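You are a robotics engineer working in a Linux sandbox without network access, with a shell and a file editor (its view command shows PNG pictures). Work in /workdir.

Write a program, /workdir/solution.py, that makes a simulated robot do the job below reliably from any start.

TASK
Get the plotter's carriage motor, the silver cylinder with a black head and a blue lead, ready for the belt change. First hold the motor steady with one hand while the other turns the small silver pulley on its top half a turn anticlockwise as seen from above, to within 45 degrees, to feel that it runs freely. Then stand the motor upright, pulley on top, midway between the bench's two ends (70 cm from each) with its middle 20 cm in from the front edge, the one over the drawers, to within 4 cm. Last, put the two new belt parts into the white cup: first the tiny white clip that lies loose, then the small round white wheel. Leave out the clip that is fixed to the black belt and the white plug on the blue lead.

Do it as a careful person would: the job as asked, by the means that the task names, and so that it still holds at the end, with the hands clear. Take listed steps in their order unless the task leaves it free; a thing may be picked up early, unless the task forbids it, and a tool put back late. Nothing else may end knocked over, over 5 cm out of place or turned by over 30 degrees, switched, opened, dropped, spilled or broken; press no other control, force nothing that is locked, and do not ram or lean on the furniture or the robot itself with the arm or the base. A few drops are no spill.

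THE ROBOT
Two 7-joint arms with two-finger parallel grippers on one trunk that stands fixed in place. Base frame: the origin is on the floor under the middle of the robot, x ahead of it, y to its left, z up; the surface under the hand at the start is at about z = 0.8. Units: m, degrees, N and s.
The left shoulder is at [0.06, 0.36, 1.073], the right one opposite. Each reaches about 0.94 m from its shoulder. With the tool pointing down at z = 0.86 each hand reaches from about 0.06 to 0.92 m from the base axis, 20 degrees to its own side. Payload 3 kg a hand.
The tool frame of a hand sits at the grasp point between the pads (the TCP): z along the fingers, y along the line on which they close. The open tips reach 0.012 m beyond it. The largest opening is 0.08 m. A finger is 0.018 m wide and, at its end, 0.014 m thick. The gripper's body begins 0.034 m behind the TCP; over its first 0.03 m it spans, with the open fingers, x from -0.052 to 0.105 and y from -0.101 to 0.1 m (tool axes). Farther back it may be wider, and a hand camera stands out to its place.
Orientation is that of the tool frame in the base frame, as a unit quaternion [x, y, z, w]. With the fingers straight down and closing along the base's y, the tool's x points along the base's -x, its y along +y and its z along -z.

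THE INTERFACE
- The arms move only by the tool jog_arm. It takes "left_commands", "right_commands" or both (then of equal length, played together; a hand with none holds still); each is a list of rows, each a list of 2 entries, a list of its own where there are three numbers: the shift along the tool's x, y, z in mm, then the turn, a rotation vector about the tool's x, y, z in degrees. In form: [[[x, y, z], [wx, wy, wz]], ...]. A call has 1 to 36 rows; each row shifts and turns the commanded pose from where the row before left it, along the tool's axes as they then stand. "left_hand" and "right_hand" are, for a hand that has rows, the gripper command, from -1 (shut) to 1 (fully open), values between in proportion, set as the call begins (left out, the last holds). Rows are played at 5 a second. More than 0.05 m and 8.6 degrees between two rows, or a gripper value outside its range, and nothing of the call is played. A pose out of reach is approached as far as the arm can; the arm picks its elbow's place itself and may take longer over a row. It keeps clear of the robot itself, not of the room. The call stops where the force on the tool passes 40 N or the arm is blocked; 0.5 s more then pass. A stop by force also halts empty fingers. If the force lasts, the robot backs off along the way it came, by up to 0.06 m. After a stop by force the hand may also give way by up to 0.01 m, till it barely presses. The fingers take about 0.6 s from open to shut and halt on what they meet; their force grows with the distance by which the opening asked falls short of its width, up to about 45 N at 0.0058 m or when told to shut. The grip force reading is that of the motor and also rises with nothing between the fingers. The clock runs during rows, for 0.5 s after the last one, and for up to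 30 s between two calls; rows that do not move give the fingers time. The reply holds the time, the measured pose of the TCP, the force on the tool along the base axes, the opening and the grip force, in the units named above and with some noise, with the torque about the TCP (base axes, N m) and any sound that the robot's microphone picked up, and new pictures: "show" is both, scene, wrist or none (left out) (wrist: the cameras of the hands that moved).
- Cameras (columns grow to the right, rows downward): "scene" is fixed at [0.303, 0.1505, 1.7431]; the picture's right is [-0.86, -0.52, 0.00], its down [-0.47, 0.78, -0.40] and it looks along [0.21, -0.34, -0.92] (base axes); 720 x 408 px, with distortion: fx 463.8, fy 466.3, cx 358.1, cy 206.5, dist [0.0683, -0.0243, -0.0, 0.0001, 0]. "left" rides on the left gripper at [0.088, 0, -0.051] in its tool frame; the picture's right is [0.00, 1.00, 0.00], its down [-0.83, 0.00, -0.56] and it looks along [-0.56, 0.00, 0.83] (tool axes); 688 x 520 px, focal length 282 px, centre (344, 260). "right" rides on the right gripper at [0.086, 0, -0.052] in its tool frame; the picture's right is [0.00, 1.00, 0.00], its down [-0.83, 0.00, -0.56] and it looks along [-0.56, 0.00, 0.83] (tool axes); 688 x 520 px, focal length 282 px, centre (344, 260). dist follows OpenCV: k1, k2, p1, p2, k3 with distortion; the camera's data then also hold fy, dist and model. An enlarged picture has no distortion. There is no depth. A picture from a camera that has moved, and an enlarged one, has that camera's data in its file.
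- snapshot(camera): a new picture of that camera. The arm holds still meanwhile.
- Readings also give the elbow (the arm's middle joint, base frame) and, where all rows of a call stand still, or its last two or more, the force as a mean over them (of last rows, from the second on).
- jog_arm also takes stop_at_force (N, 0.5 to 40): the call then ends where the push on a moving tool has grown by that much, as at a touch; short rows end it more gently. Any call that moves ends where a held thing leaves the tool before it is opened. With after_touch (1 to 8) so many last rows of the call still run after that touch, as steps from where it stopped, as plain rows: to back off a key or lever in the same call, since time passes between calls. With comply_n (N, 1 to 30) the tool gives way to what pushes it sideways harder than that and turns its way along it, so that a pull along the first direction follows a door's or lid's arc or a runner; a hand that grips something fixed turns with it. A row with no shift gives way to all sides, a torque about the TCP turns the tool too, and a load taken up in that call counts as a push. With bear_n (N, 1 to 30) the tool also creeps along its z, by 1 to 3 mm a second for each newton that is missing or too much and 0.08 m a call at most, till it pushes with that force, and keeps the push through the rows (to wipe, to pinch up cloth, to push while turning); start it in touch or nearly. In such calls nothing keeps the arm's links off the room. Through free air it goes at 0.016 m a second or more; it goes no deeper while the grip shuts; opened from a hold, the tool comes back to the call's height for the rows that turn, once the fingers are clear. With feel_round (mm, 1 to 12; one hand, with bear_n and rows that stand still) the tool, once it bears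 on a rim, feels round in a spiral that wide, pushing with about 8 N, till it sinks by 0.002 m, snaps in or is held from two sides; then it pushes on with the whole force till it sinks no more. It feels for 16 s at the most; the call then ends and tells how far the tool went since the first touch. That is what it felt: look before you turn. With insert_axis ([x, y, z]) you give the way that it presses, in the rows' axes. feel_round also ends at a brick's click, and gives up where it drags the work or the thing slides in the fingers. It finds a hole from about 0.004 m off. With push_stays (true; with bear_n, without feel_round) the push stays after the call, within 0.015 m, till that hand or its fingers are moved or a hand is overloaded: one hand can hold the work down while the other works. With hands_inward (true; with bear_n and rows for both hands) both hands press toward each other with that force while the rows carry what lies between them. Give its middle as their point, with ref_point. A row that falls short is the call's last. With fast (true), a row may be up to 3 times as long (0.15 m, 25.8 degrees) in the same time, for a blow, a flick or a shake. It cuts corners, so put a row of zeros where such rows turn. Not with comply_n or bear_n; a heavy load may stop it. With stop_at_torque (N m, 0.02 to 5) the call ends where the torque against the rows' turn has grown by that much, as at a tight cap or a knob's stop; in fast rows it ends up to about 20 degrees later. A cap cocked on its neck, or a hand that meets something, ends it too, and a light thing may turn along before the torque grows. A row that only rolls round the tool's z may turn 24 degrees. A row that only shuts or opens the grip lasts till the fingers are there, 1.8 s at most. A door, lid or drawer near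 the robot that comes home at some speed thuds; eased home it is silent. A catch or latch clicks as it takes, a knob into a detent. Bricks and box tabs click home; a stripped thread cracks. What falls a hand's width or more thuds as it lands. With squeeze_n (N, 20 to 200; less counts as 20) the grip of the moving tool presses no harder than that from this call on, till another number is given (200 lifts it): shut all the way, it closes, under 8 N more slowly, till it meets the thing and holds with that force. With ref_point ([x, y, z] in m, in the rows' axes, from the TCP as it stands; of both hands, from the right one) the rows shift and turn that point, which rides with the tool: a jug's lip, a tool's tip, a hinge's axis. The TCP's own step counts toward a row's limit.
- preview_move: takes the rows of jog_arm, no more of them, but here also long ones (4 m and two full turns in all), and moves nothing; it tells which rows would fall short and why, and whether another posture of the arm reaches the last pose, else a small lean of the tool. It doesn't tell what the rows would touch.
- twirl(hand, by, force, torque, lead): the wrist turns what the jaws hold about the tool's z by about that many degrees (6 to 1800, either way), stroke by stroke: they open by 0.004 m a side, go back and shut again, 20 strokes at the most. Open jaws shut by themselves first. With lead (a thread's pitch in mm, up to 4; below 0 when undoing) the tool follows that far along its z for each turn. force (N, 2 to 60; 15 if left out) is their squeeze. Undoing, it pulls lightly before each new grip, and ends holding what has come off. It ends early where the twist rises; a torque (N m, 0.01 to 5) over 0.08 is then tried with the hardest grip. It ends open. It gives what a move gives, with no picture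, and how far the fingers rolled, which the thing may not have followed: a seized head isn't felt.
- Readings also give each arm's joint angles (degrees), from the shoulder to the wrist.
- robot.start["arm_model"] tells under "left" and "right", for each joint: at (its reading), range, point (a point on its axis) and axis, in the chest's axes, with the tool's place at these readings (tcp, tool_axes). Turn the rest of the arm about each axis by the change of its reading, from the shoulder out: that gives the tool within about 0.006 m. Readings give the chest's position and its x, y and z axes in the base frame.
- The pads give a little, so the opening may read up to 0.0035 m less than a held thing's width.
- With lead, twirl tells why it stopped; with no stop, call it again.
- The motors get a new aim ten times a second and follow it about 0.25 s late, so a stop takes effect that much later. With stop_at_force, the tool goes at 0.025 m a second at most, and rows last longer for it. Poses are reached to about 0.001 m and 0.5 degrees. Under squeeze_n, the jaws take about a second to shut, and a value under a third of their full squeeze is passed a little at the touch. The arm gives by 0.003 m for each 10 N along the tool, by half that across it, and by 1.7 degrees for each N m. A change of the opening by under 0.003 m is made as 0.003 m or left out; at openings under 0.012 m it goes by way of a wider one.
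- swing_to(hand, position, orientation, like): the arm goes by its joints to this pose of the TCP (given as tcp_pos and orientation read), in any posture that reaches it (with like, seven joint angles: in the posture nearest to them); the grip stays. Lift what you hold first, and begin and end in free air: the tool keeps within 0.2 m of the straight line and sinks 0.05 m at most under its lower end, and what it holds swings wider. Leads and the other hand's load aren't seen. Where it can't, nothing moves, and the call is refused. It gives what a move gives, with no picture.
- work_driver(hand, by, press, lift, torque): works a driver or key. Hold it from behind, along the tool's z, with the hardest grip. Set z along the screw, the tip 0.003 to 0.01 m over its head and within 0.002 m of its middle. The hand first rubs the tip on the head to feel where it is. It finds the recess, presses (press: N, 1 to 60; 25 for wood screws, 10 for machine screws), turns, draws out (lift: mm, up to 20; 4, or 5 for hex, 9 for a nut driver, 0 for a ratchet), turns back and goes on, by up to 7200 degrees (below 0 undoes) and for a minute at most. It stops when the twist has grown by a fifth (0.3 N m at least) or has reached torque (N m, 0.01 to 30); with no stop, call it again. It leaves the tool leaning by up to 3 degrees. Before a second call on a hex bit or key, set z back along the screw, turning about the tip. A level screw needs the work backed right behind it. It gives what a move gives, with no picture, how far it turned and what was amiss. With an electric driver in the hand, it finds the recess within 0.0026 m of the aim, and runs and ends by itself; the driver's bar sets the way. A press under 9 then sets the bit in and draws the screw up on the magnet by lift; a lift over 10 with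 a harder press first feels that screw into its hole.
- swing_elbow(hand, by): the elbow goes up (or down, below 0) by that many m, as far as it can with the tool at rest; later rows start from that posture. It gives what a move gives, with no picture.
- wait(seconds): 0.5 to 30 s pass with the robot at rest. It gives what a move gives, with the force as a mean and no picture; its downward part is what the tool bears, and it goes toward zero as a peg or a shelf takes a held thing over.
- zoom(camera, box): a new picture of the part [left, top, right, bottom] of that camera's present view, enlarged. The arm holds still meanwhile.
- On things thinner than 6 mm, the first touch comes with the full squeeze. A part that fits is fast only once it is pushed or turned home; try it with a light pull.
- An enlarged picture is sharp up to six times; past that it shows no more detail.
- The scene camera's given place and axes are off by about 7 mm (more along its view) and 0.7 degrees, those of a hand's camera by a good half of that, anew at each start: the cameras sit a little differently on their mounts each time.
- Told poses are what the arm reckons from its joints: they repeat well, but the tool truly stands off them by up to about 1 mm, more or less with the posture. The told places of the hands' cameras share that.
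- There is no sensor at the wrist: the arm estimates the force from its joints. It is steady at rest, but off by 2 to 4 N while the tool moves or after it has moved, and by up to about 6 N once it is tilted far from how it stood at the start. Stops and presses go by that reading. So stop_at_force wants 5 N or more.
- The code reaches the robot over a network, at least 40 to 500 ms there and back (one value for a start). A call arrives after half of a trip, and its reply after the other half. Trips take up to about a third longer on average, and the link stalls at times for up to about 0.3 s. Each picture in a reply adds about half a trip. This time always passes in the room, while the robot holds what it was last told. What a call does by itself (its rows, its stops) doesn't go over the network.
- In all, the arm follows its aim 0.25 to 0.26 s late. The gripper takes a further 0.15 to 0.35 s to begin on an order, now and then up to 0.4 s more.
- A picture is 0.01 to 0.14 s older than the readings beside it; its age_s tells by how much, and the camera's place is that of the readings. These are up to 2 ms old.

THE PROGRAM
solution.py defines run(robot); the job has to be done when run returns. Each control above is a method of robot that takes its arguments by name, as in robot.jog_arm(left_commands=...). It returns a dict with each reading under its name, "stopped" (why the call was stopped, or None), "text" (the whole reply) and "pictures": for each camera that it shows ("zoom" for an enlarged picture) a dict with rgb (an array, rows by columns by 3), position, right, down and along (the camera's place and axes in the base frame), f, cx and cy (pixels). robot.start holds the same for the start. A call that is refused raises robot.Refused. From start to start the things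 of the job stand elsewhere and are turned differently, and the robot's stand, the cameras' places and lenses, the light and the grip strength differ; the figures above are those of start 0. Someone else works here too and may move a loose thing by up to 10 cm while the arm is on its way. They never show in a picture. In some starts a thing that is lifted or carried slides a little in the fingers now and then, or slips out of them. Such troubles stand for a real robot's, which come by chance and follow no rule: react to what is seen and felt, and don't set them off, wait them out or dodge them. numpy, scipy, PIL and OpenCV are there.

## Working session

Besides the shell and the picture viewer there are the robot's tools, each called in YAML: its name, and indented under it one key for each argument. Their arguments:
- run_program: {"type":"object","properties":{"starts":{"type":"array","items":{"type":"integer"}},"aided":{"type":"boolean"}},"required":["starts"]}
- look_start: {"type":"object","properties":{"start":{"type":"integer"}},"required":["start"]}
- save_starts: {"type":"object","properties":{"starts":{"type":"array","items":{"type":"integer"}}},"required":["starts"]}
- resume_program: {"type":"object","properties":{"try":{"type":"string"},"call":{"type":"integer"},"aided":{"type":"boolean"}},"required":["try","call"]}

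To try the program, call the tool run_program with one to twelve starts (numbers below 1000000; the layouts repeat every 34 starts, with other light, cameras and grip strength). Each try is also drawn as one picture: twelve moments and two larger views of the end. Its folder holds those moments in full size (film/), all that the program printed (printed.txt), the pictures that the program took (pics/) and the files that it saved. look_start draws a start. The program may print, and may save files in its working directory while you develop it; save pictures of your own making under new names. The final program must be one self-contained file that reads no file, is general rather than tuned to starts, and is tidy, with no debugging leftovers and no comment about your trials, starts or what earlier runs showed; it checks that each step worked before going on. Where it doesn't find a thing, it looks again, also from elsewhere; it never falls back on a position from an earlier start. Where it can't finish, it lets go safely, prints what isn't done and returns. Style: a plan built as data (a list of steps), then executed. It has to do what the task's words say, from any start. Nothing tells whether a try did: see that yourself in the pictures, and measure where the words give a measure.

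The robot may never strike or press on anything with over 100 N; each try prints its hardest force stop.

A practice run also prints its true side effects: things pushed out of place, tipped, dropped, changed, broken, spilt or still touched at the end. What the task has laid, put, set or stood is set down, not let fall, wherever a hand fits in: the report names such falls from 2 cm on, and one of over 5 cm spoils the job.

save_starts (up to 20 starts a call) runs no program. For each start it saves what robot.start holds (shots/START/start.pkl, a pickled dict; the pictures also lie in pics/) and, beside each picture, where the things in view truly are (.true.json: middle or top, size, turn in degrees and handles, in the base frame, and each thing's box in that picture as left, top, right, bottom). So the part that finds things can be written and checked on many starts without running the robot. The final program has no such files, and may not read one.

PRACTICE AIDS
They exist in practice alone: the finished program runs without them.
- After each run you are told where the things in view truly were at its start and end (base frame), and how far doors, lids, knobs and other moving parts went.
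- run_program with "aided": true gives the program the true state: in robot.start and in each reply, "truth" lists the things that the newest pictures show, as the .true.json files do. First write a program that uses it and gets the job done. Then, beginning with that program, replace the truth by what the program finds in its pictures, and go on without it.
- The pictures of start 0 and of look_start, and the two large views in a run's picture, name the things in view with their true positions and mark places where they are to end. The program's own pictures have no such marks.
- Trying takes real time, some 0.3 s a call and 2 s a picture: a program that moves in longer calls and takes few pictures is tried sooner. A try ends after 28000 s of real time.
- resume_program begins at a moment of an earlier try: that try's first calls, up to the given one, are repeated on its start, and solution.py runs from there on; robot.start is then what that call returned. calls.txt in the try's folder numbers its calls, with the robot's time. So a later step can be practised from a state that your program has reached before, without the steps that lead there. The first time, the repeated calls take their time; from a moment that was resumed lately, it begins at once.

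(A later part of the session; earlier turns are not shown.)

run_program:
  starts: [0,1,3,4]
  aided: true

```text
start 0: the program ran to its end; ended at 280 s after 183 calls; force stops 0; side effects: none; picture: runs/007_start0/film.png
truly, at the start (base frame, m): carriage motor middle [0.605, -0.085, 0.859], turned -109.0 degrees; motor pulley middle [0.595, -0.071, 0.92], turned to -0.0 degrees (shut 0.0, open 360.0); service bench top [0.62, -0.03, 0.8], turned -90.0 degrees; spare belt clip middle [0.553, -0.366, 0.81], turned -165.0 degrees; rinsing cup middle [0.458, -0.325, 0.828], turned 50.0 degrees; spare idler pulley middle [0.513, 0.162, 0.807], turned -149.0 degrees; left mount screw middle [0.596, -0.048, 0.908], turned -109.0 degrees; star screwdriver middle [0.434, -0.45, 0.813], turned -90.0 degrees; rear mount screw middle [0.628, -0.067, 0.908], turned -109.0 degrees; right mount screw middle [0.595, -0.09, 0.908], turned -109.0 degrees; tension spring middle [0.637, -0.11, 0.912], turned -109.0 degrees; motor lead plug middle [0.501, 0.093, 0.806], turned 71.0 degrees; sponge middle [0.635, 0.25, 0.816]; foam swab middle [0.497, -0.533, 0.806], turned -90.0 degrees; motor lead middle [0.607, 0.035, 0.803]; felt oiler middle [0.578, -0.505, 0.807], turned -87.0 degrees
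truly, at the end (base frame, m): carriage motor middle [0.5, -0.034, 0.859], turned -109.0 degrees; motor pulley middle [0.49, -0.02, 0.92], turned to 180.2 degrees (shut 0.0, open 360.0); service bench top [0.62, -0.03, 0.8], turned -90.0 degrees; spare belt clip middle [0.454, -0.33, 0.814], turned -140.0 degrees; rinsing cup middle [0.458, -0.325, 0.828], turned 50.0 degrees; spare idler pulley middle [0.469, -0.315, 0.811], turned 107.0 degrees; star screwdriver middle [0.434, -0.45, 0.813], turned -90.0 degrees; foam swab middle [0.497, -0.533, 0.806], turned -90.0 degrees; cover screw middle [0.47, -0.653, 0.807], turned -135.0 degrees; cover screw middle [0.489, -0.628, 0.807], turned -130.0 degrees; steel parts dish middle [0.48, -0.65, 0.813], turned -90.0 degrees; cover screw middle [0.49, -0.669, 0.807], turned 100.0 degrees; felt oiler middle [0.578, -0.505, 0.807], turned -87.0 degrees
truly, parts that move: motor pulley turns from 0 (shut) to 360 (open) degrees: -0 at the start, -0 to 180.2 on the way, 180.2 at the end; volts dial turns from 0 (shut) to 240 (open) degrees: 0 at the start, 0 to 0 on the way, 0 at the end; tester power switch turns from -12 (shut) to 12 (open) degrees: -12 at the start, -12 to -12 on the way, -12 at the end; middle bench drawer slides from 0 (shut) to 330 (open) mm: 0 at the start, 0 to 0 on the way, 0 at the end; right bench drawer slides from 0 (shut) to 330 (open) mm: 0 at the start, 0 to 0 on the way, 0 at the end
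The job is done.
clock 280 calls 184 real 611

start 1: the program ran to its end; ended at 320 s after 226 calls; force stops 0; side effects: none; picture: runs/007_start1/film.png
truly, at the start (base frame, m): carriage motor middle [0.648, -0.066, 0.859], turned -90.0 degrees; motor pulley middle [0.633, -0.056, 0.92], turned to -0.0 degrees (shut 0.0, open 360.0); service bench top [0.67, -0.03, 0.8], turned -90.0 degrees; spare belt clip middle [0.575, -0.162, 0.81], turned -97.0 degrees; rinsing cup middle [0.725, -0.2, 0.828], turned -80.0 degrees; spare idler pulley middle [0.537, 0.197, 0.807], turned -104.0 degrees; left mount screw middle [0.627, -0.034, 0.908], turned -90.0 degrees; rear mount screw middle [0.664, -0.042, 0.908], turned -90.0 degrees; motor lead plug middle [0.492, 0.069, 0.806], turned 90.0 degrees; right mount screw middle [0.64, -0.074, 0.908], turned -90.0 degrees; motor lead middle [0.611, 0.048, 0.803]; tension spring middle [0.686, -0.079, 0.912], turned -90.0 degrees; star screwdriver middle [0.484, -0.45, 0.813], turned -90.0 degrees; sponge middle [0.685, 0.25, 0.816]; felt oiler middle [0.628, -0.505, 0.807], turned -87.0 degrees; foam swab middle [0.548, -0.533, 0.806], turned -90.0 degrees
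truly, at the end (base frame, m): carriage motor middle [0.55, -0.037, 0.859], turned -90.0 degrees; motor pulley middle [0.535, -0.027, 0.92], turned to 177.0 degrees (shut 0.0, open 360.0); service bench top [0.67, -0.03, 0.8], turned -90.0 degrees; spare belt clip middle [0.728, -0.214, 0.814], turned -100.0 degrees; rinsing cup middle [0.725, -0.2, 0.828], turned -80.0 degrees; spare idler pulley middle [0.728, -0.18, 0.811], turned 120.0 degrees; star screwdriver middle [0.484, -0.45, 0.813], turned -90.0 degrees; cover screw middle [0.52, -0.653, 0.807], turned -135.0 degrees; foam swab middle [0.548, -0.533, 0.806], turned -90.0 degrees; steel parts dish middle [0.53, -0.65, 0.813], turned -90.0 degrees; cover screw middle [0.539, -0.628, 0.807], turned -130.0 degrees; cover screw middle [0.54, -0.669, 0.807], turned 100.0 degrees; felt oiler middle [0.628, -0.505, 0.807], turned -87.0 degrees
truly, parts that move: motor pulley turns from 0 (shut) to 360 (open) degrees: -0 at the start, -0 to 177.1 on the way, 177 at the end; volts dial turns from 0 (shut) to 240 (open) degrees: 0 at the start, 0 to 0 on the way, 0 at the end; tester power switch turns from -12 (shut) to 12 (open) degrees: -12 at the start, -12 to -12 on the way, -12 at the end; middle bench drawer slides from 0 (shut) to 330 (open) mm: 0 at the start, 0 to 0 on the way, 0 at the end
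put the clip into the cup: the clip is no longer where it was
put the clip into the cup: the clip is no longer where it was
put the clip into the cup: the clip is no longer where it was
The job is done.
clock 320 calls 227 real 648

start 3: the program ran to its end; ended at 506 s after 298 calls; force stops 0; side effects: none; picture: runs/007_start3/film.png
truly, at the start (base frame, m): carriage motor middle [0.698, -0.016, 0.859], turned -90.0 degrees; motor pulley middle [0.683, -0.006, 0.92], turned to -0.0 degrees (shut 0.0, open 360.0); service bench top [0.72, 0.02, 0.8], turned -90.0 degrees; spare belt clip middle [0.556, -0.278, 0.81], turned -82.0 degrees; rinsing cup middle [0.667, -0.294, 0.828], turned 41.0 degrees; spare idler pulley middle [0.583, 0.233, 0.807], turned -67.0 degrees; star screwdriver middle [0.534, -0.4, 0.813], turned -90.0 degrees; felt oiler middle [0.678, -0.455, 0.807], turned -87.0 degrees; foam swab middle [0.598, -0.483, 0.806], turned -90.0 degrees; left mount screw middle [0.677, 0.016, 0.908], turned -90.0 degrees; rear mount screw middle [0.714, 0.008, 0.908], turned -90.0 degrees; right mount screw middle [0.69, -0.024, 0.908], turned -90.0 degrees; sponge middle [0.735, 0.3, 0.816]; motor lead plug middle [0.542, 0.119, 0.806], turned 90.0 degrees; tension spring middle [0.736, -0.029, 0.912], turned -90.0 degrees; motor lead middle [0.661, 0.098, 0.803]
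truly, at the end (base frame, m): carriage motor middle [0.604, 0.017, 0.859], turned -90.0 degrees; motor pulley middle [0.59, 0.027, 0.92], turned to 195.7 degrees (shut 0.0, open 360.0); service bench top [0.72, 0.02, 0.8], turned -90.0 degrees; spare belt clip middle [0.557, -0.277, 0.81], turned -80.0 degrees; rinsing cup middle [0.667, -0.294, 0.828], turned 41.0 degrees; spare idler pulley middle [0.583, 0.233, 0.807], turned -67.0 degrees; star screwdriver middle [0.534, -0.4, 0.813], turned -90.0 degrees; felt oiler middle [0.678, -0.455, 0.807], turned -87.0 degrees; foam swab middle [0.598, -0.483, 0.806], turned -90.0 degrees; right mount screw middle [0.597, 0.009, 0.908], turned -90.0 degrees; tension spring middle [0.642, 0.004, 0.912], turned -90.0 degrees; right bench drawer middle [0.56, -0.401, 0.691], slid to 0.0 (shut 0.0, open 0.33); rear mount screw middle [0.621, 0.041, 0.908], turned -90.0 degrees; left mount screw middle [0.584, 0.049, 0.908], turned -90.0 degrees; cover screw middle [0.589, -0.578, 0.807], turned -130.0 degrees; steel parts dish middle [0.58, -0.6, 0.813], turned -90.0 degrees
truly, parts that move: motor pulley turns from 0 (shut) to 360 (open) degrees: -0 at the start, -0.2 to 195.7 on the way, 195.7 at the end; volts dial turns from 0 (shut) to 240 (open) degrees: 0 at the start, 0 to 0 on the way, 0 at the end; tester power switch turns from -12 (shut) to 12 (open) degrees: -12 at the start, -12 to -12 on the way, -12 at the end; middle bench drawer slides from 0 (shut) to 330 (open) mm: 0 at the start, 0 to 0 on the way, 0 at the end; right bench drawer slides from 0 (shut) to 330 (open) mm: 0 at the start, 0 to 0 on the way, 0 at the end
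put the clip into the cup: the cup is no longer where it was
put the clip into the cup: the cup is no longer where it was
put the clip into the cup: the cup is no longer where it was
put the clip into the cup: the cup is no longer where it was
put the clip into the cup: the cup is no longer where it was
put the clip into the cup: the cup is no longer where it was
Not done: put the clip into the cup; put the wheel into the cup; get the hands clear
clock 506 calls 299 real 979

start 4: the program ran to its end; ended at 479 s after 295 calls; force stops 0; side effects: none; picture: runs/007_start4/film.png
truly, at the start (base frame, m): carriage motor middle [0.648, -0.116, 0.859], turned -90.0 degrees; motor pulley middle [0.633, -0.106, 0.92], turned to -0.0 degrees (shut 0.0, open 360.0); service bench top [0.67, -0.08, 0.8], turned -90.0 degrees; spare belt clip middle [0.763, -0.283, 0.81], turned 134.0 degrees; rinsing cup middle [0.522, -0.305, 0.828], turned -114.0 degrees; spare idler pulley middle [0.562, 0.083, 0.807], turned -40.0 degrees; motor lead plug middle [0.492, 0.019, 0.806], turned 90.0 degrees; star screwdriver middle [0.484, -0.5, 0.813], turned -90.0 degrees; motor lead middle [0.611, -0.002, 0.803]; tension spring middle [0.686, -0.129, 0.912], turned -90.0 degrees; foam swab middle [0.548, -0.583, 0.806], turned -90.0 degrees; sponge middle [0.685, 0.2, 0.816]; felt oiler middle [0.628, -0.555, 0.807], turned -87.0 degrees; middle bench drawer middle [0.51, -0.08, 0.691], slid to 0.0 (shut 0.0, open 0.33); right bench drawer middle [0.51, -0.501, 0.691], slid to 0.0 (shut 0.0, open 0.33)
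truly, at the end (base frame, m): carriage motor middle [0.552, -0.084, 0.859], turned -90.0 degrees; motor pulley middle [0.538, -0.074, 0.92], turned to 190.3 degrees (shut 0.0, open 360.0); service bench top [0.67, -0.08, 0.8], turned -90.0 degrees; spare belt clip middle [0.758, -0.277, 0.81], turned 135.0 degrees; rinsing cup middle [0.522, -0.305, 0.828], turned -114.0 degrees; spare idler pulley middle [0.562, 0.083, 0.807], turned -40.0 degrees; dusting brush middle [0.845, -0.271, 0.804], turned -82.0 degrees; new magenta ink cartridge middle [0.95, -0.28, 0.836], turned 0.0 degrees; new cyan ink cartridge middle [0.95, -0.249, 0.836], turned 0.0 degrees; new yellow ink cartridge middle [0.95, -0.311, 0.836], turned 0.0 degrees; new black ink cartridge middle [0.95, -0.218, 0.836], turned 0.0 degrees; tension spring middle [0.591, -0.098, 0.912], turned -90.0 degrees; cartridge tray middle [0.95, -0.265, 0.815], turned -90.0 degrees; rear mount screw middle [0.569, -0.06, 0.908], turned -90.0 degrees; oil pad tin middle [1.0, -0.39, 0.808], turned -90.0 degrees; left mount screw middle [0.532, -0.052, 0.908], turned -90.0 degrees
truly, parts that move: motor pulley turns from 0 (shut) to 360 (open) degrees: -0 at the start, -0.8 to 190.3 on the way, 190.3 at the end; middle bench drawer slides from 0 (shut) to 330 (open) mm: 0 at the start, 0 to 0 on the way, 0 at the end; right bench drawer slides from 0 (shut) to 330 (open) mm: 0 at the start, 0 to 0 on the way, 0 at the end; tester power switch turns from -12 (shut) to 12 (open) degrees: -12 at the start, -12 to -12 on the way, -12 at the end; volts dial turns from 0 (shut) to 240 (open) degrees: 0 at the start, 0 to 0 on the way, 0 at the end
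put the clip into the cup: the cup is no longer where it was
put the clip into the cup: the cup is no longer where it was
put the clip into the cup: the cup is no longer where it was
put the clip into the cup: the cup is no longer where it was
put the clip into the cup: the cup is no longer where it was
put the clip into the cup: the cup is no longer where it was
Not done: put the clip into the cup; put the wheel into the cup; get the hands clear
clock 479 calls 296 real 939
```

```bash
cd /workdir/runs; cut -c1-230 007_start0/log.txt
```

```text
[11 12s] camera_offset (_,_,_) -> ([-0.0082  0.0034  0.003 ],0.7748) 
[25 25s] camera_offset (_,_,_,_) -> ([-0.0078 -0.0034  0.008 ],0.8335) 
[25 25s] survey _ -> None bench [ 0.292 -0.028] blobs [ 0.555 -0.366]x3 [0.586 0.054]x1 [0.515 0.162]x5 [0.506 0.09 ]x6 [ 0.798 -0.263]x2 [ 0.5   -0.575]x2 [ 0.768 -0.662]x2 [0.581 0.071]x1 [0.603 0.07 ]x1 [0.651 0.056]x1 [0.637 0
[28 34s] find _ T(0.4590,-0.3240,0,s0.50) 0.1300 (0) -> T(0.4590,-0.3260,0,s0.91) 
[28 34s] locate _ cup _ None -> T(0.4590,-0.3260,0,s0.91) 
[31 37s] find _ T(0.5910,-0.0720,345,s0.41) 0.1300 <72> -> T(0.5930,-0.0720,702,s0.82) 
[31 37s] locate _ motor _ None <72> -> T(0.5930,-0.0720,702,s0.82) 
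[34 47s] open left 0.0800 -> None at P(0.350,0.550,1.150,f0,p0) w 0.0799 F [-0.2, 0.1, 1.2]
[35 53s] swing left P(0.562,-0.009,1.000,f-244,p-75) (5,20,30,125,130,42,20) -> None at P(0.562,-0.009,1.001,f-244,p-75) w 0.0799 F [-4.1, -0.8, 1.6]
[37 53s] find _ T(0.5930,-0.0720,702,s0.82) 0.0160 -> T(0.5960,-0.0720,702,s0.82) 
[39 55s] find _ T(0.5930,-0.0720,702,s0.82) 0.0200 -> T(0.5950,-0.0700,702,s0.85) 
[40 59s] creep left P(0.593,-0.069,0.855,f-244,p-75) -> False at P(0.593,-0.068,0.855,f-244,p-75) w 0.0799 F [-2.8, -1.1, 0.9]
[41 59s] find _ T(0.5930,-0.0720,702,s0.82) 0.0200 -> T(0.5950,-0.0730,702,s0.60) 
[42 62s] shut left 40 -> 0.0473 at P(0.593,-0.068,0.855,f-244,p-75) w 0.0473 F [-3.0, -1.2, 0.6]
[45 66s] find _ T(0.5930,-0.0720,702,s0.82) 0.0150 <11> -> T(0.5920,-0.0710,702,s0.53) 
[46 66s] read_turn _ -75.8077 -> None turned 0.0 first -449.5
[48 69s] open right 0.0320 -> None at P(0.610,-0.135,1.026,f-76,p-20) w 0.0322 F [-1.4, 1.2, -0.3]
[50 73s] creep right P(0.592,-0.073,0.931,f-98,p-40) -> False at P(0.592,-0.073,0.931,f-98,p-40) w 0.0322 F [0.3, -0.4, -0.7]
[52 77s] shut right 20 -> 0.0176 at P(0.592,-0.074,0.931,f-98,p-40) w 0.0176 F [4.0, 0.5, 0.1]
[54 82s]    TRUTH motor pulley [0.594, -0.071, 0.92] None None
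[54 82s] open right 0.0320 -> None at P(0.595,-0.074,0.931,f-53,p-40) w 0.0317 F [-1.1, 0.0, 0.8]
[56 88s]    TRUTH motor pulley [0.592, -0.071, 0.92] None None
[56 88s] shut right 20 -> 0.0175 at P(0.591,-0.074,0.932,f-99,p-40) w 0.0175 F [4.3, 1.1, 2.2]
[58 93s] open right 0.0320 -> None at P(0.594,-0.073,0.932,f-53,p-40) w 0.0315 F [-1.0, -0.5, 1.0]
[60 98s]    TRUTH motor pulley [0.591, -0.07, 0.92] None None
[60 98s] shut right 20 -> 0.0176 at P(0.591,-0.073,0.931,f-98,p-40) w 0.0176 F [4.1, 0.9, 0.9]
[62 103s]    TRUTH carriage motor [0.604, -0.085, 0.859] -109.0 0
[62 103s]    TRUTH motor pulley [0.593, -0.07, 0.92] None None
[62 103s] open right 0.0320 -> None at P(0.594,-0.073,0.931,f-54,p-40) w 0.0317 F [-0.7, 0.6, -0.1]
[64 108s]    TRUTH motor pulley [0.591, -0.07, 0.92] None None
[64 108s] shut right 20 -> 0.0176 at P(0.591,-0.073,0.932,f-98,p-40) w 0.0176 F [5.7, 0.8, 0.2]
[66 114s]    TRUTH carriage motor [0.604, -0.085, 0.859] -109.0 0
[66 114s]    TRUTH motor pulley [0.593, -0.07, 0.92] None None
[66 114s] open right 0.0320 -> None at P(0.594,-0.073,0.931,f-53,p-40) w 0.0315 F [-0.5, -0.9, 0.5]
[70 117s] find _ T(0.5920,-0.0710,702,s0.53) 0.0150 <11> -> T(0.5910,-0.0710,702,s0.52) 
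[71 117s] read_turn _ -75.8077 -> None turned 151.0 first -449.5
[73 120s] open right 0.0320 -> None at P(0.608,-0.133,1.027,f-76,p-20) w 0.0315 F [-0.9, 0.4, -0.9]
[75 124s] creep right P(0.591,-0.073,0.931,f-90,p-40) -> False at P(0.591,-0.073,0.931,f-90,p-40) w 0.0315 F [0.4, 0.1, -0.9]
[77 128s] shut right 20 -> 0.0176 at P(0.592,-0.073,0.931,f-91,p-40) w 0.0176 F [4.2, 0.3, 0.0]
[79 131s] open right 0.0320 -> None at P(0.592,-0.073,0.931,f-61,p-40) w 0.0317 F [-0.3, 0.5, -0.2]
[83 134s] find _ T(0.5910,-0.0710,702,s0.52) 0.0150 <11> -> T(0.5910,-0.0710,702,s0.52) 
[84 134s] read_turn _ -75.8077 -> None turned 177.0 first -449.5
[86 139s] motor_spot _ -> ([ 0.4865 -0.0209],0.0995) 
[87 141s]    TRUTH carriage motor [0.5, -0.034, 0.862] -109.0 1
[87 141s]    TRUTH motor pulley [0.49, -0.02, 0.923] None None
[87 141s]    TRUTH motor lead [0.557, 0.048, 0.804] None None
[87 141s] carry _ left (P(0.593,-0.068,0.863,f-244,p-75),P(0.575,-0.060,0.863,f-244,p-75),P(0.558,-0.051,0.863,f-244,p-75),P(0.541,-0.043,0.863,f-244,p-75),P(0.523,-0.035,0.863,f-244,p-75),P(0.506,-0.026,0.863,f-244,p-75),P(0.488,
[88 142s]    TRUTH carriage motor [0.5, -0.035, 0.859] -109.0 0
[88 142s]    TRUTH motor pulley [0.49, -0.021, 0.92] None None
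[88 142s] STOP stopped in row 4 (left hand): the force on the tool changed by as much as was asked; the commanded pose now lies on the row's line, as far along as the tool got
[88 142s] creep left P(0.488,-0.018,0.854,f-244,p-75) -> True at P(0.489,-0.018,0.860,f-244,p-75) w 0.0473 F [-3.5, -1.0, -3.9]
[89 144s] open left 0.0800 -> None at P(0.489,-0.018,0.860,f-244,p-75) w 0.0799 F [-3.9, -1.1, 1.3]
[90 148s] set_down _ left [ 0.4884 -0.0181  0.8552] 0.0800 -> None 
[91 152s] swing left P(0.350,0.550,1.150,f0,p0) (18.6000,-0.9000,5.0000,104.4000,0.1000,76.5000,23.5000) -> None at P(0.350,0.551,1.149,f0,p-0) w 0.0799 F [-0.2, 0.0, 0.5]
[94 156s]    TRUTH motor lead plug [0.486, 0.108, 0.806] 79.0 90
[94 156s] find _ T(0.4865,-0.0209,702,s0.52) 0.1300 <72> -> T(0.4895,-0.0219,702,s0.81) 
[94 156s] locate _ motor _ T(0.4865,-0.0209,702,s0.52) <72> -> T(0.4895,-0.0219,702,s0.81) 
[108 180s] open right 0.0800 -> None at P(0.351,-0.549,1.150,f0,p0) w 0.0799 F [0.4, 0.2, 0.8]
[118 187s]   preview: right hand would fall short: row 2 (row 2: the arm is stretched; short by 0.013 m and 0.0 degrees; no clear posture reaches the last pose from here; it does with the tool turned by [28.0, 0.0, -11.0] 
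[118 187s] survey _ -> None bench [ 0.292 -0.028] blobs [ 0.556 -0.366]x2 [0.485 0.106]x3 [0.516 0.161]x4 [ 0.798 -0.262]x3 [0.574 0.014]x1 [ 0.502 -0.576]x2 [ 0.77  -0.662]x2 [0.598 0.004]x1 [0.586 0.027]x2
[121 193s] find _ T(0.4590,-0.3260,0,s0.91) 0.1300 (0) -> T(0.4590,-0.3260,0,s0.93) 
[121 193s] locate _ cup _ T(0.4590,-0.3260,0,s0.91) -> T(0.4590,-0.3260,0,s0.93) 
[124 195s] find _ T(0.4590,-0.3260,0,s0.93) 0.1300 (0) -> T(0.4590,-0.3260,0,s0.91) 
[124 195s] locate _ cup _ T(0.4590,-0.3260,0,s0.93) -> T(0.4590,-0.3260,0,s0.91) 
[128 196s] as_part ([ 0.5543 -0.367 ],104.7436,[0.0162 0.0093],0.0000,0.0000,0.0000,1) clip T(0.4895,-0.0219,702,s0.81) -> T(0.5543,-0.3670,105,s0.96) 
[128 196s] locate_part _ clip -> (T(0.5543,-0.3670,105,s0.96),[]) 
[130 201s] open right 0.0340 -> None at P(0.620,-0.366,0.992,f0,p-20) w 0.0333 F [-1.0, -0.4, 1.0]
[135 205s] find _ T(0.5543,-0.3670,105,s0.96) 0.0140 -> T(0.5538,-0.3665,105,s0.47) 
[136 209s] creep right P(0.554,-0.367,0.818,f15,p0) -> False at P(0.554,-0.367,0.818,f15,p0) w 0.0333 F [-0.9, 0.6, 1.6]
[137 209s] find _ T(0.5538,-0.3665,105,s0.47) 0.0140 -> T(0.5503,-0.3680,105,s0.23) 
[138 212s] shut right 25 -> 0.0149 at P(0.554,-0.367,0.818,f15,p-0) w 0.0149 F [-0.7, 1.4, 1.5]
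[140 217s]    TRUTH spare belt clip [0.453, -0.331, 0.88] -140.0 0
[140 217s] carry _ right [10 P(0.554,-0.367,0.863,f15,p-0)..P(0.454,-0.330,0.887,f40,p0)] -> None top 0.887 w 0.0149
[140 217s] carry_to _ right (P(0.454,-0.330,0.842,f40,p0),P(0.456,-0.331,0.842,f60,p0),P(0.454,-0.322,0.842,f-40,p0),P(0.456,-0.321,0.842,f-60,p0),P(0.458,-0.320,0.842,f-80,p0)) <16464> -> P(0.454,-0.330,0.842,f40,p0) 
[141 217s] find _ T(0.4590,-0.3260,0,s0.91) 0.1200 -> T(0.4590,-0.3260,0,s0.57) 
[142 218s] carry _ right (P(0.454,-0.330,0.887,f40,p0)) -> None top 0.887 w 0.0149
[143 220s]    TRUTH spare belt clip [0.454, -0.331, 0.842] -140.0 0
[143 220s] creep right P(0.454,-0.330,0.850,f40,p0) -> False at P(0.455,-0.330,0.849,f40,p0) w 0.0149 F [-1.0, 0.6, 0.0]
[144 221s]    TRUTH spare belt clip [0.454, -0.331, 0.834] -140.0 1
[144 221s] creep right P(0.454,-0.330,0.842,f40,p0) -> False at P(0.455,-0.330,0.842,f40,p-0) w 0.0149 F [-1.0, 0.6, 0.4]
[145 221s] find _ T(0.4590,-0.3260,0,s0.57) 0.0200 -> T(0.4590,-0.3260,0,s0.29) 
[146 223s]    TRUTH spare belt clip [0.454, -0.33, 0.814] -140.0 0
[146 223s] open right 0.0189 -> None at P(0.455,-0.330,0.842,f40,p-0) w 0.0191 F [-1.0, 0.6, 0.5]
[150 227s] find _ T(0.4590,-0.3260,0,s0.57) 0.1300 (0) -> T(0.4610,-0.3240,0,s0.76) 
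[150 227s] locate _ cup _ T(0.4590,-0.3260,0,s0.57) -> T(0.4610,-0.3240,0,s0.76) 
[155 233s] as_part ([0.4881 0.1079],169.6952,[0.0206 0.0154],13.6263,10.9389,0.0727,1) wheel T(0.4895,-0.0219,702,s0.81) -> None 
[156 233s] as_part ([0.5135 0.1608],180.0000,[0.0236 0.0234],0.0000,0.0000,0.0000,1) wheel T(0.4895,-0.0219,702,s0.81) -> T(0.5135,0.1608,180,s0.93) 
[156 233s] locate_part _ wheel -> (T(0.5135,0.1608,180,s0.93),<96>) 
[160 240s] open right 0.0420 -> None at P(0.350,-0.550,1.147,f0,p0) w 0.0419 F [-2.2, 1.2, -1.0]
[165 247s] find _ T(0.5135,0.1608,180,s0.93) 0.0140 -> T(0.5140,0.1613,180,s0.85) 
[166 251s] creep right P(0.514,0.161,0.818,f15,p0) -> False at P(0.514,0.162,0.819,f15,p0) w 0.0419 F [-0.7, 0.5, 1.3]
[167 251s] find _ T(0.5140,0.1613,180,s0.85) 0.0140 -> T(0.5135,0.1613,180,s0.66) 
[168 256s] shut right 25 -> 0.0149 at P(0.513,0.163,0.819,f15,p0) w 0.0149 F [-0.7, 0.2, 0.3]
[170 265s]    TRUTH spare idler pulley [0.418, -0.265, 0.871] 160.0 0
[171 267s]    TRUTH spare idler pulley [0.461, -0.324, 0.875] 154.0 0
[171 267s] carry _ right [34 P(0.513,0.163,0.819,f15,p0)..P(0.461,-0.324,0.887,f-40,p0)] -> None top 0.887 w 0.0146
[171 267s] carry_to _ right (P(0.461,-0.324,0.842,f-40,p0),P(0.461,-0.324,0.842,f-60,p0),P(0.461,-0.324,0.842,f-80,p0),P(0.461,-0.324,0.842,f40,p0),P(0.461,-0.324,0.842,f-100,p0)) <16216> -> P(0.461,-0.324,0.842,f-40,p0) 
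[172 267s] find _ T(0.4610,-0.3240,0,s0.76) 0.1200 -> T(0.4570,-0.3260,0,s0.55) 
[173 268s]    TRUTH spare idler pulley [0.456, -0.326, 0.874] 154.0 0
[173 268s] carry _ right (P(0.457,-0.326,0.888,f-40,p0)) -> None top 0.888 w 0.0146
[174 270s]    TRUTH spare idler pulley [0.456, -0.325, 0.838] 154.0 0
[174 270s] creep right P(0.457,-0.326,0.850,f-40,p0) -> False at P(0.457,-0.326,0.851,f-40,p0) w 0.0146 F [-0.1, 0.0, 1.2]
[175 272s]    TRUTH spare idler pulley [0.457, -0.325, 0.832] 154.0 0
[175 272s] STOP stopped in row 5 (right hand): the force on the tool changed by as much as was asked; the commanded pose now lies on the row's line, as far along as the tool got
[175 272s] creep right P(0.457,-0.326,0.842,f-40,p0) -> True at P(0.458,-0.326,0.845,f-40,p0) w 0.0146 F [-0.2, 0.8, 2.2]
[176 272s] find _ T(0.4570,-0.3260,0,s0.55) 0.0200 -> T(0.4570,-0.3260,0,s0.31) 
[177 274s]    TRUTH spare idler pulley [0.469, -0.315, 0.811] 107.0 180
[177 274s] open right 0.0260 -> None at P(0.457,-0.326,0.845,f-40,p0) w 0.0256 F [0.1, 0.5, 0.3]
[181 277s] find _ T(0.4570,-0.3260,0,s0.55) 0.1300 (0) -> T(0.4580,-0.3270,0,s0.88) 
[181 277s] locate _ cup _ T(0.4570,-0.3260,0,s0.55) -> T(0.4580,-0.3270,0,s0.88) 
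```

View /workdir/runs/007_start0/film.png

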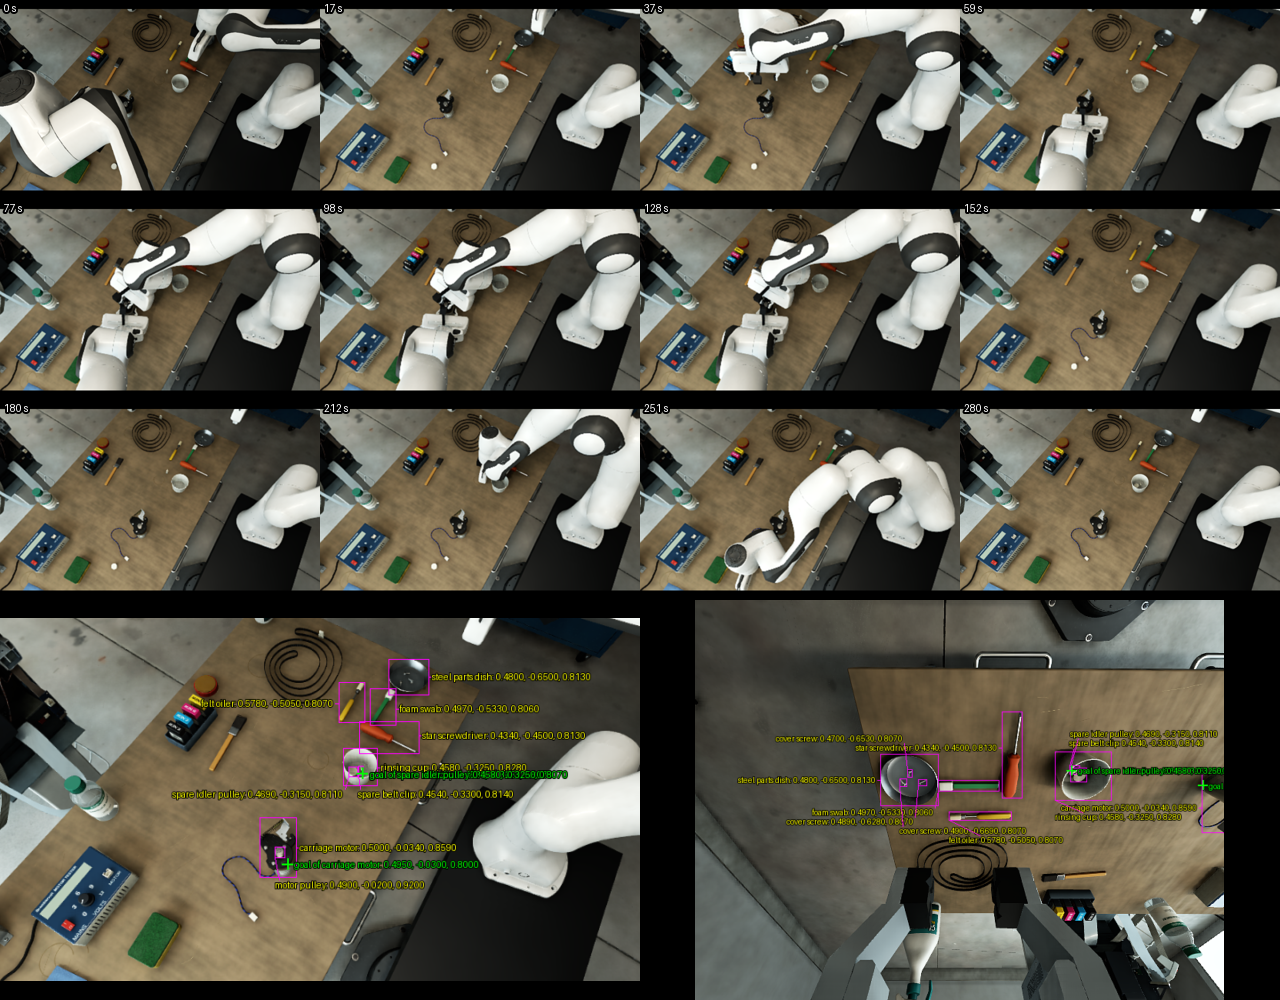

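```bash
cd /workdir/runs; for s in 1 3 4; do echo == $s; awk '/locate_part/{f=1} f' 007_start$s/log.txt | cut -c1-170 | head -42; done; ls 007_start3/pics | head -50
```

```text
== 1
[115 168s] locate_part _ clip -> (T(0.5744,-0.1603,174,s0.95),[]) 
[117 173s] open right 0.0340 -> None at P(0.587,-0.221,0.993,f-80,p-20) w 0.0350 F [1.1, -1.5, 0.6]
[122 181s] find _ T(0.5744,-0.1603,174,s0.95) 0.0140 -> T(0.5769,-0.1588,174,s0.38) 
[123 184s] creep right P(0.576,-0.160,0.818,f84,p0) -> False at P(0.576,-0.160,0.817,f84,p-0) w 0.0350 F [0.8, -1.0, 0.2]
[124 184s] find _ T(0.5769,-0.1588,174,s0.38) 0.0140 -> T(0.5829,-0.1643,174,s0.22) 
[125 186s] open right 0.0340 -> None at P(0.575,-0.160,0.817,f84,p-0) w 0.0350 F [0.8, -1.1, 0.1]
[127 190s] open left 0.0800 -> None at P(0.350,0.549,1.149,f-0,p0) w 0.0800 F [-0.1, -2.3, -1.2]
[127 190s] let_go _ -> None 
[130 192s] find _ T(0.7240,-0.1980,0,s0.92) 0.1300 (0) -> T(0.7260,-0.1970,0,s0.85) 
[130 192s] locate _ cup _ T(0.7240,-0.1980,0,s0.92) -> T(0.7260,-0.1970,0,s0.85) 
[133 193s] as_part ([ 0.5824 -0.0283],180.0000,[0.043  0.0178],0.1690,0.0000,0.0000,1) clip T(0.5355,-0.0250,0,s0.82) -> None 
[134 193s] as_part ([ 0.5759 -0.1595],173.2902,[0.0162 0.0095],0.0000,0.0000,0.0000,1) clip T(0.5355,-0.0250,0,s0.82) -> T(0.5759,-0.1595,173,s0.95) 
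[134 193s] locate_part _ clip -> (T(0.5759,-0.1595,173,s0.95),[]) 
[136 196s] open right 0.0340 -> None at P(0.538,-0.106,0.992,f-236,p-20) w 0.0350 F [1.3, 0.4, -0.9]
[141 200s] find _ T(0.5759,-0.1595,173,s0.95) 0.0140 -> T(0.5769,-0.1605,173,s0.43) 
[142 204s] creep right P(0.576,-0.160,0.818,f83,p0) -> False at P(0.578,-0.161,0.818,f84,p-0) w 0.0350 F [1.7, -0.6, -0.5]
[143 204s] find _ T(0.5769,-0.1605,173,s0.43) 0.0140 -> T(0.5869,-0.1645,173,s0.21) 
[144 205s] open right 0.0340 -> None at P(0.577,-0.160,0.818,f84,p-0) w 0.0350 F [1.8, -1.0, -0.4]
[146 209s] open left 0.0800 -> None at P(0.350,0.549,1.149,f-0,p0) w 0.0800 F [-0.6, -1.6, -0.1]
[146 209s] let_go _ -> None 
[149 211s] find _ T(0.7260,-0.1970,0,s0.85) 0.1300 (0) -> T(0.7260,-0.1970,0,s0.86) 
[149 211s] locate _ cup _ T(0.7260,-0.1970,0,s0.85) -> T(0.7260,-0.1970,0,s0.86) 
[152 213s] as_part ([ 0.5804 -0.0279],180.0000,[0.043  0.0186],0.5585,0.0000,0.0002,1) clip T(0.5355,-0.0250,0,s0.82) -> None 
[153 213s] as_part ([ 0.5758 -0.1596],173.6598,[0.0162 0.0095],0.0000,0.0000,0.0000,1) clip T(0.5355,-0.0250,0,s0.82) -> T(0.5758,-0.1596,174,s0.95) 
[153 213s] locate_part _ clip -> (T(0.5758,-0.1596,174,s0.95),[]) 
[155 216s] open right 0.0340 -> None at P(0.540,-0.107,0.991,f-237,p-20) w 0.0350 F [1.3, 0.0, -2.0]
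[160 220s] find _ T(0.5758,-0.1596,174,s0.95) 0.0140 -> T(0.5768,-0.1601,174,s0.38) 
[161 224s] creep right P(0.576,-0.160,0.818,f84,p0) -> False at P(0.576,-0.160,0.818,f83,p-0) w 0.0350 F [0.5, -1.1, -0.5]
[162 224s] find _ T(0.5768,-0.1601,174,s0.38) 0.0140 -> T(0.5828,-0.1641,174,s0.23) 
[163 225s] open right 0.0340 -> None at P(0.576,-0.160,0.818,f83,p-0) w 0.0350 F [0.5, -1.0, -0.5]
[165 229s] open left 0.0800 -> None at P(0.350,0.549,1.149,f-0,p0) w 0.0800 F [0.0, -0.4, -1.1]
[165 229s] let_go _ -> None 
[168 231s] find _ T(0.7260,-0.1970,0,s0.86) 0.1300 (0) -> T(0.7260,-0.1970,0,s0.85) 
[168 231s] locate _ cup _ T(0.7260,-0.1970,0,s0.86) -> T(0.7260,-0.1970,0,s0.85) 
[171 233s] as_part ([ 0.58   -0.0284],180.0000,[0.0438 0.0192],1.8648,0.0000,0.0095,1) clip T(0.5355,-0.0250,0,s0.82) -> None 
[172 233s] as_part ([ 0.576  -0.1593],173.1572,[0.0163 0.0095],0.0000,0.0000,0.0000,1) clip T(0.5355,-0.0250,0,s0.82) -> T(0.5760,-0.1593,173,s0.95) 
[172 233s] locate_part _ clip -> (T(0.5760,-0.1593,173,s0.95),[]) 
[174 236s] open right 0.0340 -> None at P(0.540,-0.106,0.993,f-237,p-20) w 0.0350 F [2.6, 0.0, -1.7]
[179 240s] find _ T(0.5760,-0.1593,173,s0.95) 0.0140 -> T(0.5770,-0.1603,173,s0.42) 
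[180 243s] creep right P(0.577,-0.160,0.818,f83,p0) -> False at P(0.576,-0.160,0.819,f83,p0) w 0.0350 F [1.1, -1.1, 0.0]
[181 243s] find _ T(0.5770,-0.1603,173,s0.42) 0.0140 -> T(0.5705,-0.1608,173,s0.16) 
[182 247s] shut right 25 -> 0.0149 at P(0.576,-0.160,0.819,f83,p-0) w 0.0149 F [1.6, -1.4, -0.4]
== 3
[131 220s] locate_part _ clip -> (T(0.5558,-0.2781,9,s0.97),[]) 
[133 226s] open right 0.0270 -> None at P(0.567,-0.341,0.992,f-80,p-20) w 0.0271 F [-0.4, -0.5, -0.3]
[138 232s] find _ T(0.5558,-0.2781,9,s0.97) 0.0140 -> T(0.5553,-0.2776,9,s0.73) 
[139 237s] creep right P(0.555,-0.278,0.818,f9,p0) -> False at P(0.555,-0.278,0.818,f9,p0) w 0.0271 F [-0.3, -0.3, 0.5]
[140 237s] find _ T(0.5553,-0.2776,9,s0.73) 0.0140 -> T(0.5533,-0.2781,9,s0.53) 
[141 240s] shut right 25 -> 0.0080 at P(0.555,-0.278,0.818,f9,p0) w 0.0080 F [-0.3, -0.2, 0.5]
[143 245s]    TRUTH spare belt clip [0.662, -0.294, 0.876] -90.0 0
[143 245s] carry _ right [10 P(0.555,-0.278,0.818,f9,p0)..P(0.661,-0.294,0.884,f0,p0)] -> None top 0.884 w 0.0080
[143 245s] carry_to _ right (P(0.661,-0.294,0.824,f0,p0),P(0.661,-0.296,0.824,f20,p0),P(0.663,-0.298,0.824,f40,p0),P(0.663,-0.290,0.824,f-40,p0),P(0.661,-0.292,0.824,f-20
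[144 245s] find _ T(0.6671,-0.2937,0,s0.86) 0.1200 -> T(0.6651,-0.2937,0,s0.41) 
[145 246s]    TRUTH spare belt clip [0.659, -0.294, 0.876] -90.0 0
[145 246s] carry _ right (P(0.659,-0.294,0.883,f0,p0)) -> None top 0.883 w 0.0080
[146 250s]    TRUTH spare belt clip [0.66, -0.294, 0.825] -90.0 0
[146 250s] creep right P(0.659,-0.294,0.832,f0,p0) -> False at P(0.659,-0.294,0.832,f0,p0) w 0.0080 F [-1.4, 0.0, 0.4]
[147 251s]    TRUTH spare belt clip [0.66, -0.294, 0.817] -90.0 0
[147 251s] creep right P(0.659,-0.294,0.824,f0,p0) -> False at P(0.659,-0.293,0.825,f0,p-0) w 0.0080 F [-1.3, -0.4, 0.3]
[148 251s] find _ T(0.6651,-0.2937,0,s0.41) 0.0200 -> T(0.6651,-0.2937,0,s0.19) 
[149 255s]    TRUTH spare belt clip [0.555, -0.279, 0.841] -81.0 0
[149 255s] carry _ right [9 P(0.659,-0.293,0.855,f0,p-0)..P(0.555,-0.278,0.848,f9,p0)] -> None top 0.883 w 0.0080
[150 260s]    TRUTH spare belt clip [0.556, -0.278, 0.81] -81.0 0
[150 260s] STOP stopped in row 16 (right hand): the force on the tool changed by as much as was asked; the commanded pose now lies on the row's line, as far along as the 
[150 260s] creep right P(0.555,-0.278,0.817,f9,p0) -> True at P(0.555,-0.278,0.818,f9,p0) w 0.0080 F [-0.5, 0.1, 0.1]
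[151 262s] open right 0.0270 -> None at P(0.555,-0.278,0.818,f9,p0) w 0.0269 F [-0.4, 0.1, -0.1]
[152 264s] set_down _ right [ 0.5552 -0.2781  0.8182] 0.0270 -> None 
[153 266s] open left 0.0800 -> None at P(0.351,0.550,1.148,f-0,p0) w 0.0800 F [1.3, -0.5, 0.0]
[153 266s] let_go _ -> None 
[156 270s] find _ T(0.6651,-0.2937,0,s0.41) 0.1300 (0) -> T(0.6661,-0.2937,0,s0.81) 
[156 270s] locate _ cup _ T(0.6651,-0.2937,0,s0.41) -> T(0.6661,-0.2937,0,s0.81) 
[160 272s] as_part ([ 0.5551 -0.2783],9.1623,[0.0162 0.0094],0.0000,0.0000,0.0002,1) clip T(0.5885,0.0272,360,s0.81) -> T(0.5551,-0.2783,9,s0.95) 
[160 272s] locate_part _ clip -> (T(0.5551,-0.2783,9,s0.95),[]) 
[162 275s] open right 0.0270 -> None at P(0.555,-0.214,0.992,f89,p-20) w 0.0269 F [0.9, 0.5, 1.4]
[167 281s] find _ T(0.5551,-0.2783,9,s0.95) 0.0140 -> T(0.5551,-0.2778,9,s0.73) 
[168 285s] creep right P(0.555,-0.278,0.818,f9,p0) -> False at P(0.555,-0.278,0.818,f9,p-0) w 0.0269 F [0.0, -1.1, 0.3]
[169 285s] find _ T(0.5551,-0.2778,9,s0.73) 0.0140 -> T(0.5546,-0.2783,9,s0.47) 
[170 289s] shut right 25 -> 0.0080 at P(0.555,-0.278,0.818,f9,p-0) w 0.0080 F [0.0, -1.1, 0.3]
[172 293s]    TRUTH spare belt clip [0.66, -0.293, 0.877] -90.0 0
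[172 293s] carry _ right [10 P(0.555,-0.278,0.843,f9,p-0)..P(0.660,-0.294,0.885,f0,p0)] -> None top 0.885 w 0.0080
[172 293s] carry_to _ right (P(0.660,-0.294,0.825,f0,p0),P(0.660,-0.296,0.825,f20,p0),P(0.662,-0.298,0.825,f40,p0),P(0.662,-0.290,0.825,f-40,p0),P(0.663,-0.289,0.825,f-60
[173 293s] find _ T(0.6661,-0.2937,0,s0.81) 0.1200 -> T(0.6651,-0.2937,0,s0.42) 
[174 295s]    TRUTH spare belt clip [0.659, -0.294, 0.877] -90.0 0
[174 295s] carry _ right (P(0.659,-0.294,0.885,f0,p0)) -> None top 0.885 w 0.0080
[175 298s]    TRUTH spare belt clip [0.66, -0.294, 0.826] -90.0 0
== 4
[128 199s] locate_part _ clip -> (T(0.7605,-0.2837,45,s0.97),[]) 
[130 203s] open right 0.0270 -> None at P(0.750,-0.347,0.993,f-100,p-20) w 0.0270 F [0.5, -2.1, -0.2]
[135 210s] find _ T(0.7605,-0.2837,45,s0.97) 0.0140 -> T(0.7655,-0.2802,45,s0.63) 
[136 214s] creep right P(0.765,-0.281,0.818,f45,p0) -> False at P(0.765,-0.281,0.818,f45,p0) w 0.0270 F [0.8, -0.5, 1.2]
[137 214s] find _ T(0.7655,-0.2802,45,s0.63) 0.0140 -> T(0.7615,-0.2842,45,s0.42) 
[138 218s] shut right 25 -> 0.0080 at P(0.765,-0.281,0.818,f45,p0) w 0.0080 F [0.9, -0.6, 1.2]
[140 223s]    TRUTH spare belt clip [0.516, -0.31, 0.878] 130.0 1
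[140 223s] carry _ right [18 P(0.765,-0.281,0.818,f45,p0)..P(0.518,-0.309,0.885,f40,p0)] -> None top 0.885 w 0.0080
[140 223s] carry_to _ right (P(0.518,-0.309,0.825,f40,p0),P(0.520,-0.311,0.825,f60,p0),P(0.517,-0.308,0.825,f20,p0),P(0.522,-0.311,0.825,f80,p0),P(0.517,-0.305,0.825,f0,p
[141 223s] find _ T(0.5227,-0.3055,0,s0.92) 0.1200 -> T(0.5217,-0.3055,0,s0.61) 
[142 225s]    TRUTH spare belt clip [0.514, -0.312, 0.878] 130.0 1
[142 225s] carry _ right (P(0.517,-0.309,0.885,f40,p0)) -> None top 0.885 w 0.0080
[143 228s]    TRUTH spare belt clip [0.514, -0.311, 0.825] 130.0 1
[143 228s] creep right P(0.517,-0.309,0.833,f40,p0) -> False at P(0.517,-0.309,0.833,f40,p0) w 0.0080 F [-0.2, -1.7, 0.2]
[144 229s]    TRUTH spare belt clip [0.515, -0.311, 0.817] 130.0 0
[144 229s] creep right P(0.517,-0.309,0.825,f40,p0) -> False at P(0.517,-0.309,0.824,f40,p-0) w 0.0080 F [-0.1, -0.8, -0.5]
[145 229s] find _ T(0.5217,-0.3055,0,s0.61) 0.0200 -> T(0.5217,-0.3055,0,s0.18) 
[146 234s]    TRUTH spare belt clip [0.763, -0.282, 0.836] 135.0 1
[146 234s] carry _ right [16 P(0.517,-0.309,0.859,f40,p-0)..P(0.765,-0.281,0.843,f45,p0)] -> None top 0.883 w 0.0080
[147 238s]    TRUTH spare belt clip [0.763, -0.283, 0.811] 135.0 1
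[147 238s] STOP stopped in row 14 (right hand): the force on the tool changed by as much as was asked; the commanded pose now lies on the row's line, as far along as the 
[147 238s] creep right P(0.765,-0.281,0.817,f45,p0) -> True at P(0.765,-0.281,0.818,f45,p0) w 0.0080 F [-0.6, -1.6, 0.6]
[148 240s] open right 0.0270 -> None at P(0.765,-0.281,0.818,f45,p0) w 0.0270 F [-0.6, -1.6, 0.2]
[149 242s] set_down _ right [ 0.7648 -0.2805  0.8177] 0.0270 -> None 
[150 245s] open left 0.0800 -> None at P(0.350,0.550,1.151,f-0,p-0) w 0.0800 F [-0.4, 0.0, -0.9]
[150 245s] let_go _ -> None 
[153 246s] find _ T(0.5217,-0.3055,0,s0.61) 0.1300 (0) -> T(0.5227,-0.3045,0,s0.86) 
[153 246s] locate _ cup _ T(0.5217,-0.3055,0,s0.61) -> T(0.5227,-0.3045,0,s0.86) 
[156 250s] as_part ([ 0.8473 -0.3075],8.1301,[0.0243 0.0229],121.4959,0.0000,0.3428,1) clip T(0.5370,-0.0746,358,s0.82) -> None 
[157 250s] as_part ([ 0.7619 -0.2802],45.0000,[0.016  0.0091],0.0000,0.0000,0.0000,1) clip T(0.5370,-0.0746,358,s0.82) -> T(0.7619,-0.2802,45,s0.99) 
[157 250s] locate_part _ clip -> (T(0.7619,-0.2802,45,s0.99),[]) 
[159 253s] open right 0.0270 -> None at P(0.729,-0.227,0.993,f-235,p-20) w 0.0270 F [-0.6, -0.3, -0.6]
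[164 258s] find _ T(0.7619,-0.2802,45,s0.99) 0.0140 -> T(0.7639,-0.2812,45,s0.64) 
[165 262s] creep right P(0.764,-0.281,0.818,f45,p0) -> False at P(0.764,-0.280,0.818,f45,p0) w 0.0270 F [-0.1, -1.4, 1.0]
[166 262s] find _ T(0.7639,-0.2812,45,s0.64) 0.0140 -> T(0.7634,-0.2822,45,s0.40) 
[167 265s] shut right 25 -> 0.0080 at P(0.763,-0.280,0.818,f45,p0) w 0.0080 F [-0.2, -1.3, 1.0]
[169 271s]    TRUTH spare belt clip [0.516, -0.31, 0.878] 130.0 0
[169 271s] carry _ right [18 P(0.763,-0.280,0.818,f45,p0)..P(0.518,-0.308,0.885,f40,p0)] -> None top 0.885 w 0.0080
[169 271s] carry_to _ right (P(0.518,-0.308,0.825,f40,p0),P(0.520,-0.310,0.825,f60,p0),P(0.517,-0.307,0.825,f20,p0),P(0.522,-0.310,0.825,f80,p0),P(0.517,-0.304,0.825,f0,p
[170 271s] find _ T(0.5227,-0.3045,0,s0.86) 0.1200 -> T(0.5217,-0.3055,0,s0.61) 
[171 272s] carry _ right (P(0.517,-0.309,0.885,f40,p0)) -> None top 0.885 w 0.0080
[172 275s]    TRUTH spare belt clip [0.515, -0.311, 0.825] 130.0 1
000_left.json
000_left.png
000_right.json
000_right.png
000_scene.json
000_scene.png
006_left.json
006_left.png
009_left.json
009_left.png
013_left.json
013_left.png
019_right.json
019_right.png
022_right.json
022_right.png
026_right.json
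026_right.png
030_right.json
030_right.png
034_right.json
034_right.png
038_right.json
038_right.png
042_right.json
042_right.png
051_left.json
051_left.png
053_left.json
053_left.png
056_left.json
056_left.png
061_right.json
061_right.png
062_zoom.json
062_zoom.png
093_right.json
093_right.png
094_zoom.json
094_zoom.png
109_right.json
109_right.png
110_zoom.json
110_zoom.png
122_right.json
122_right.png
128_left.json
128_left.png
132_left.json
132_left.png
```

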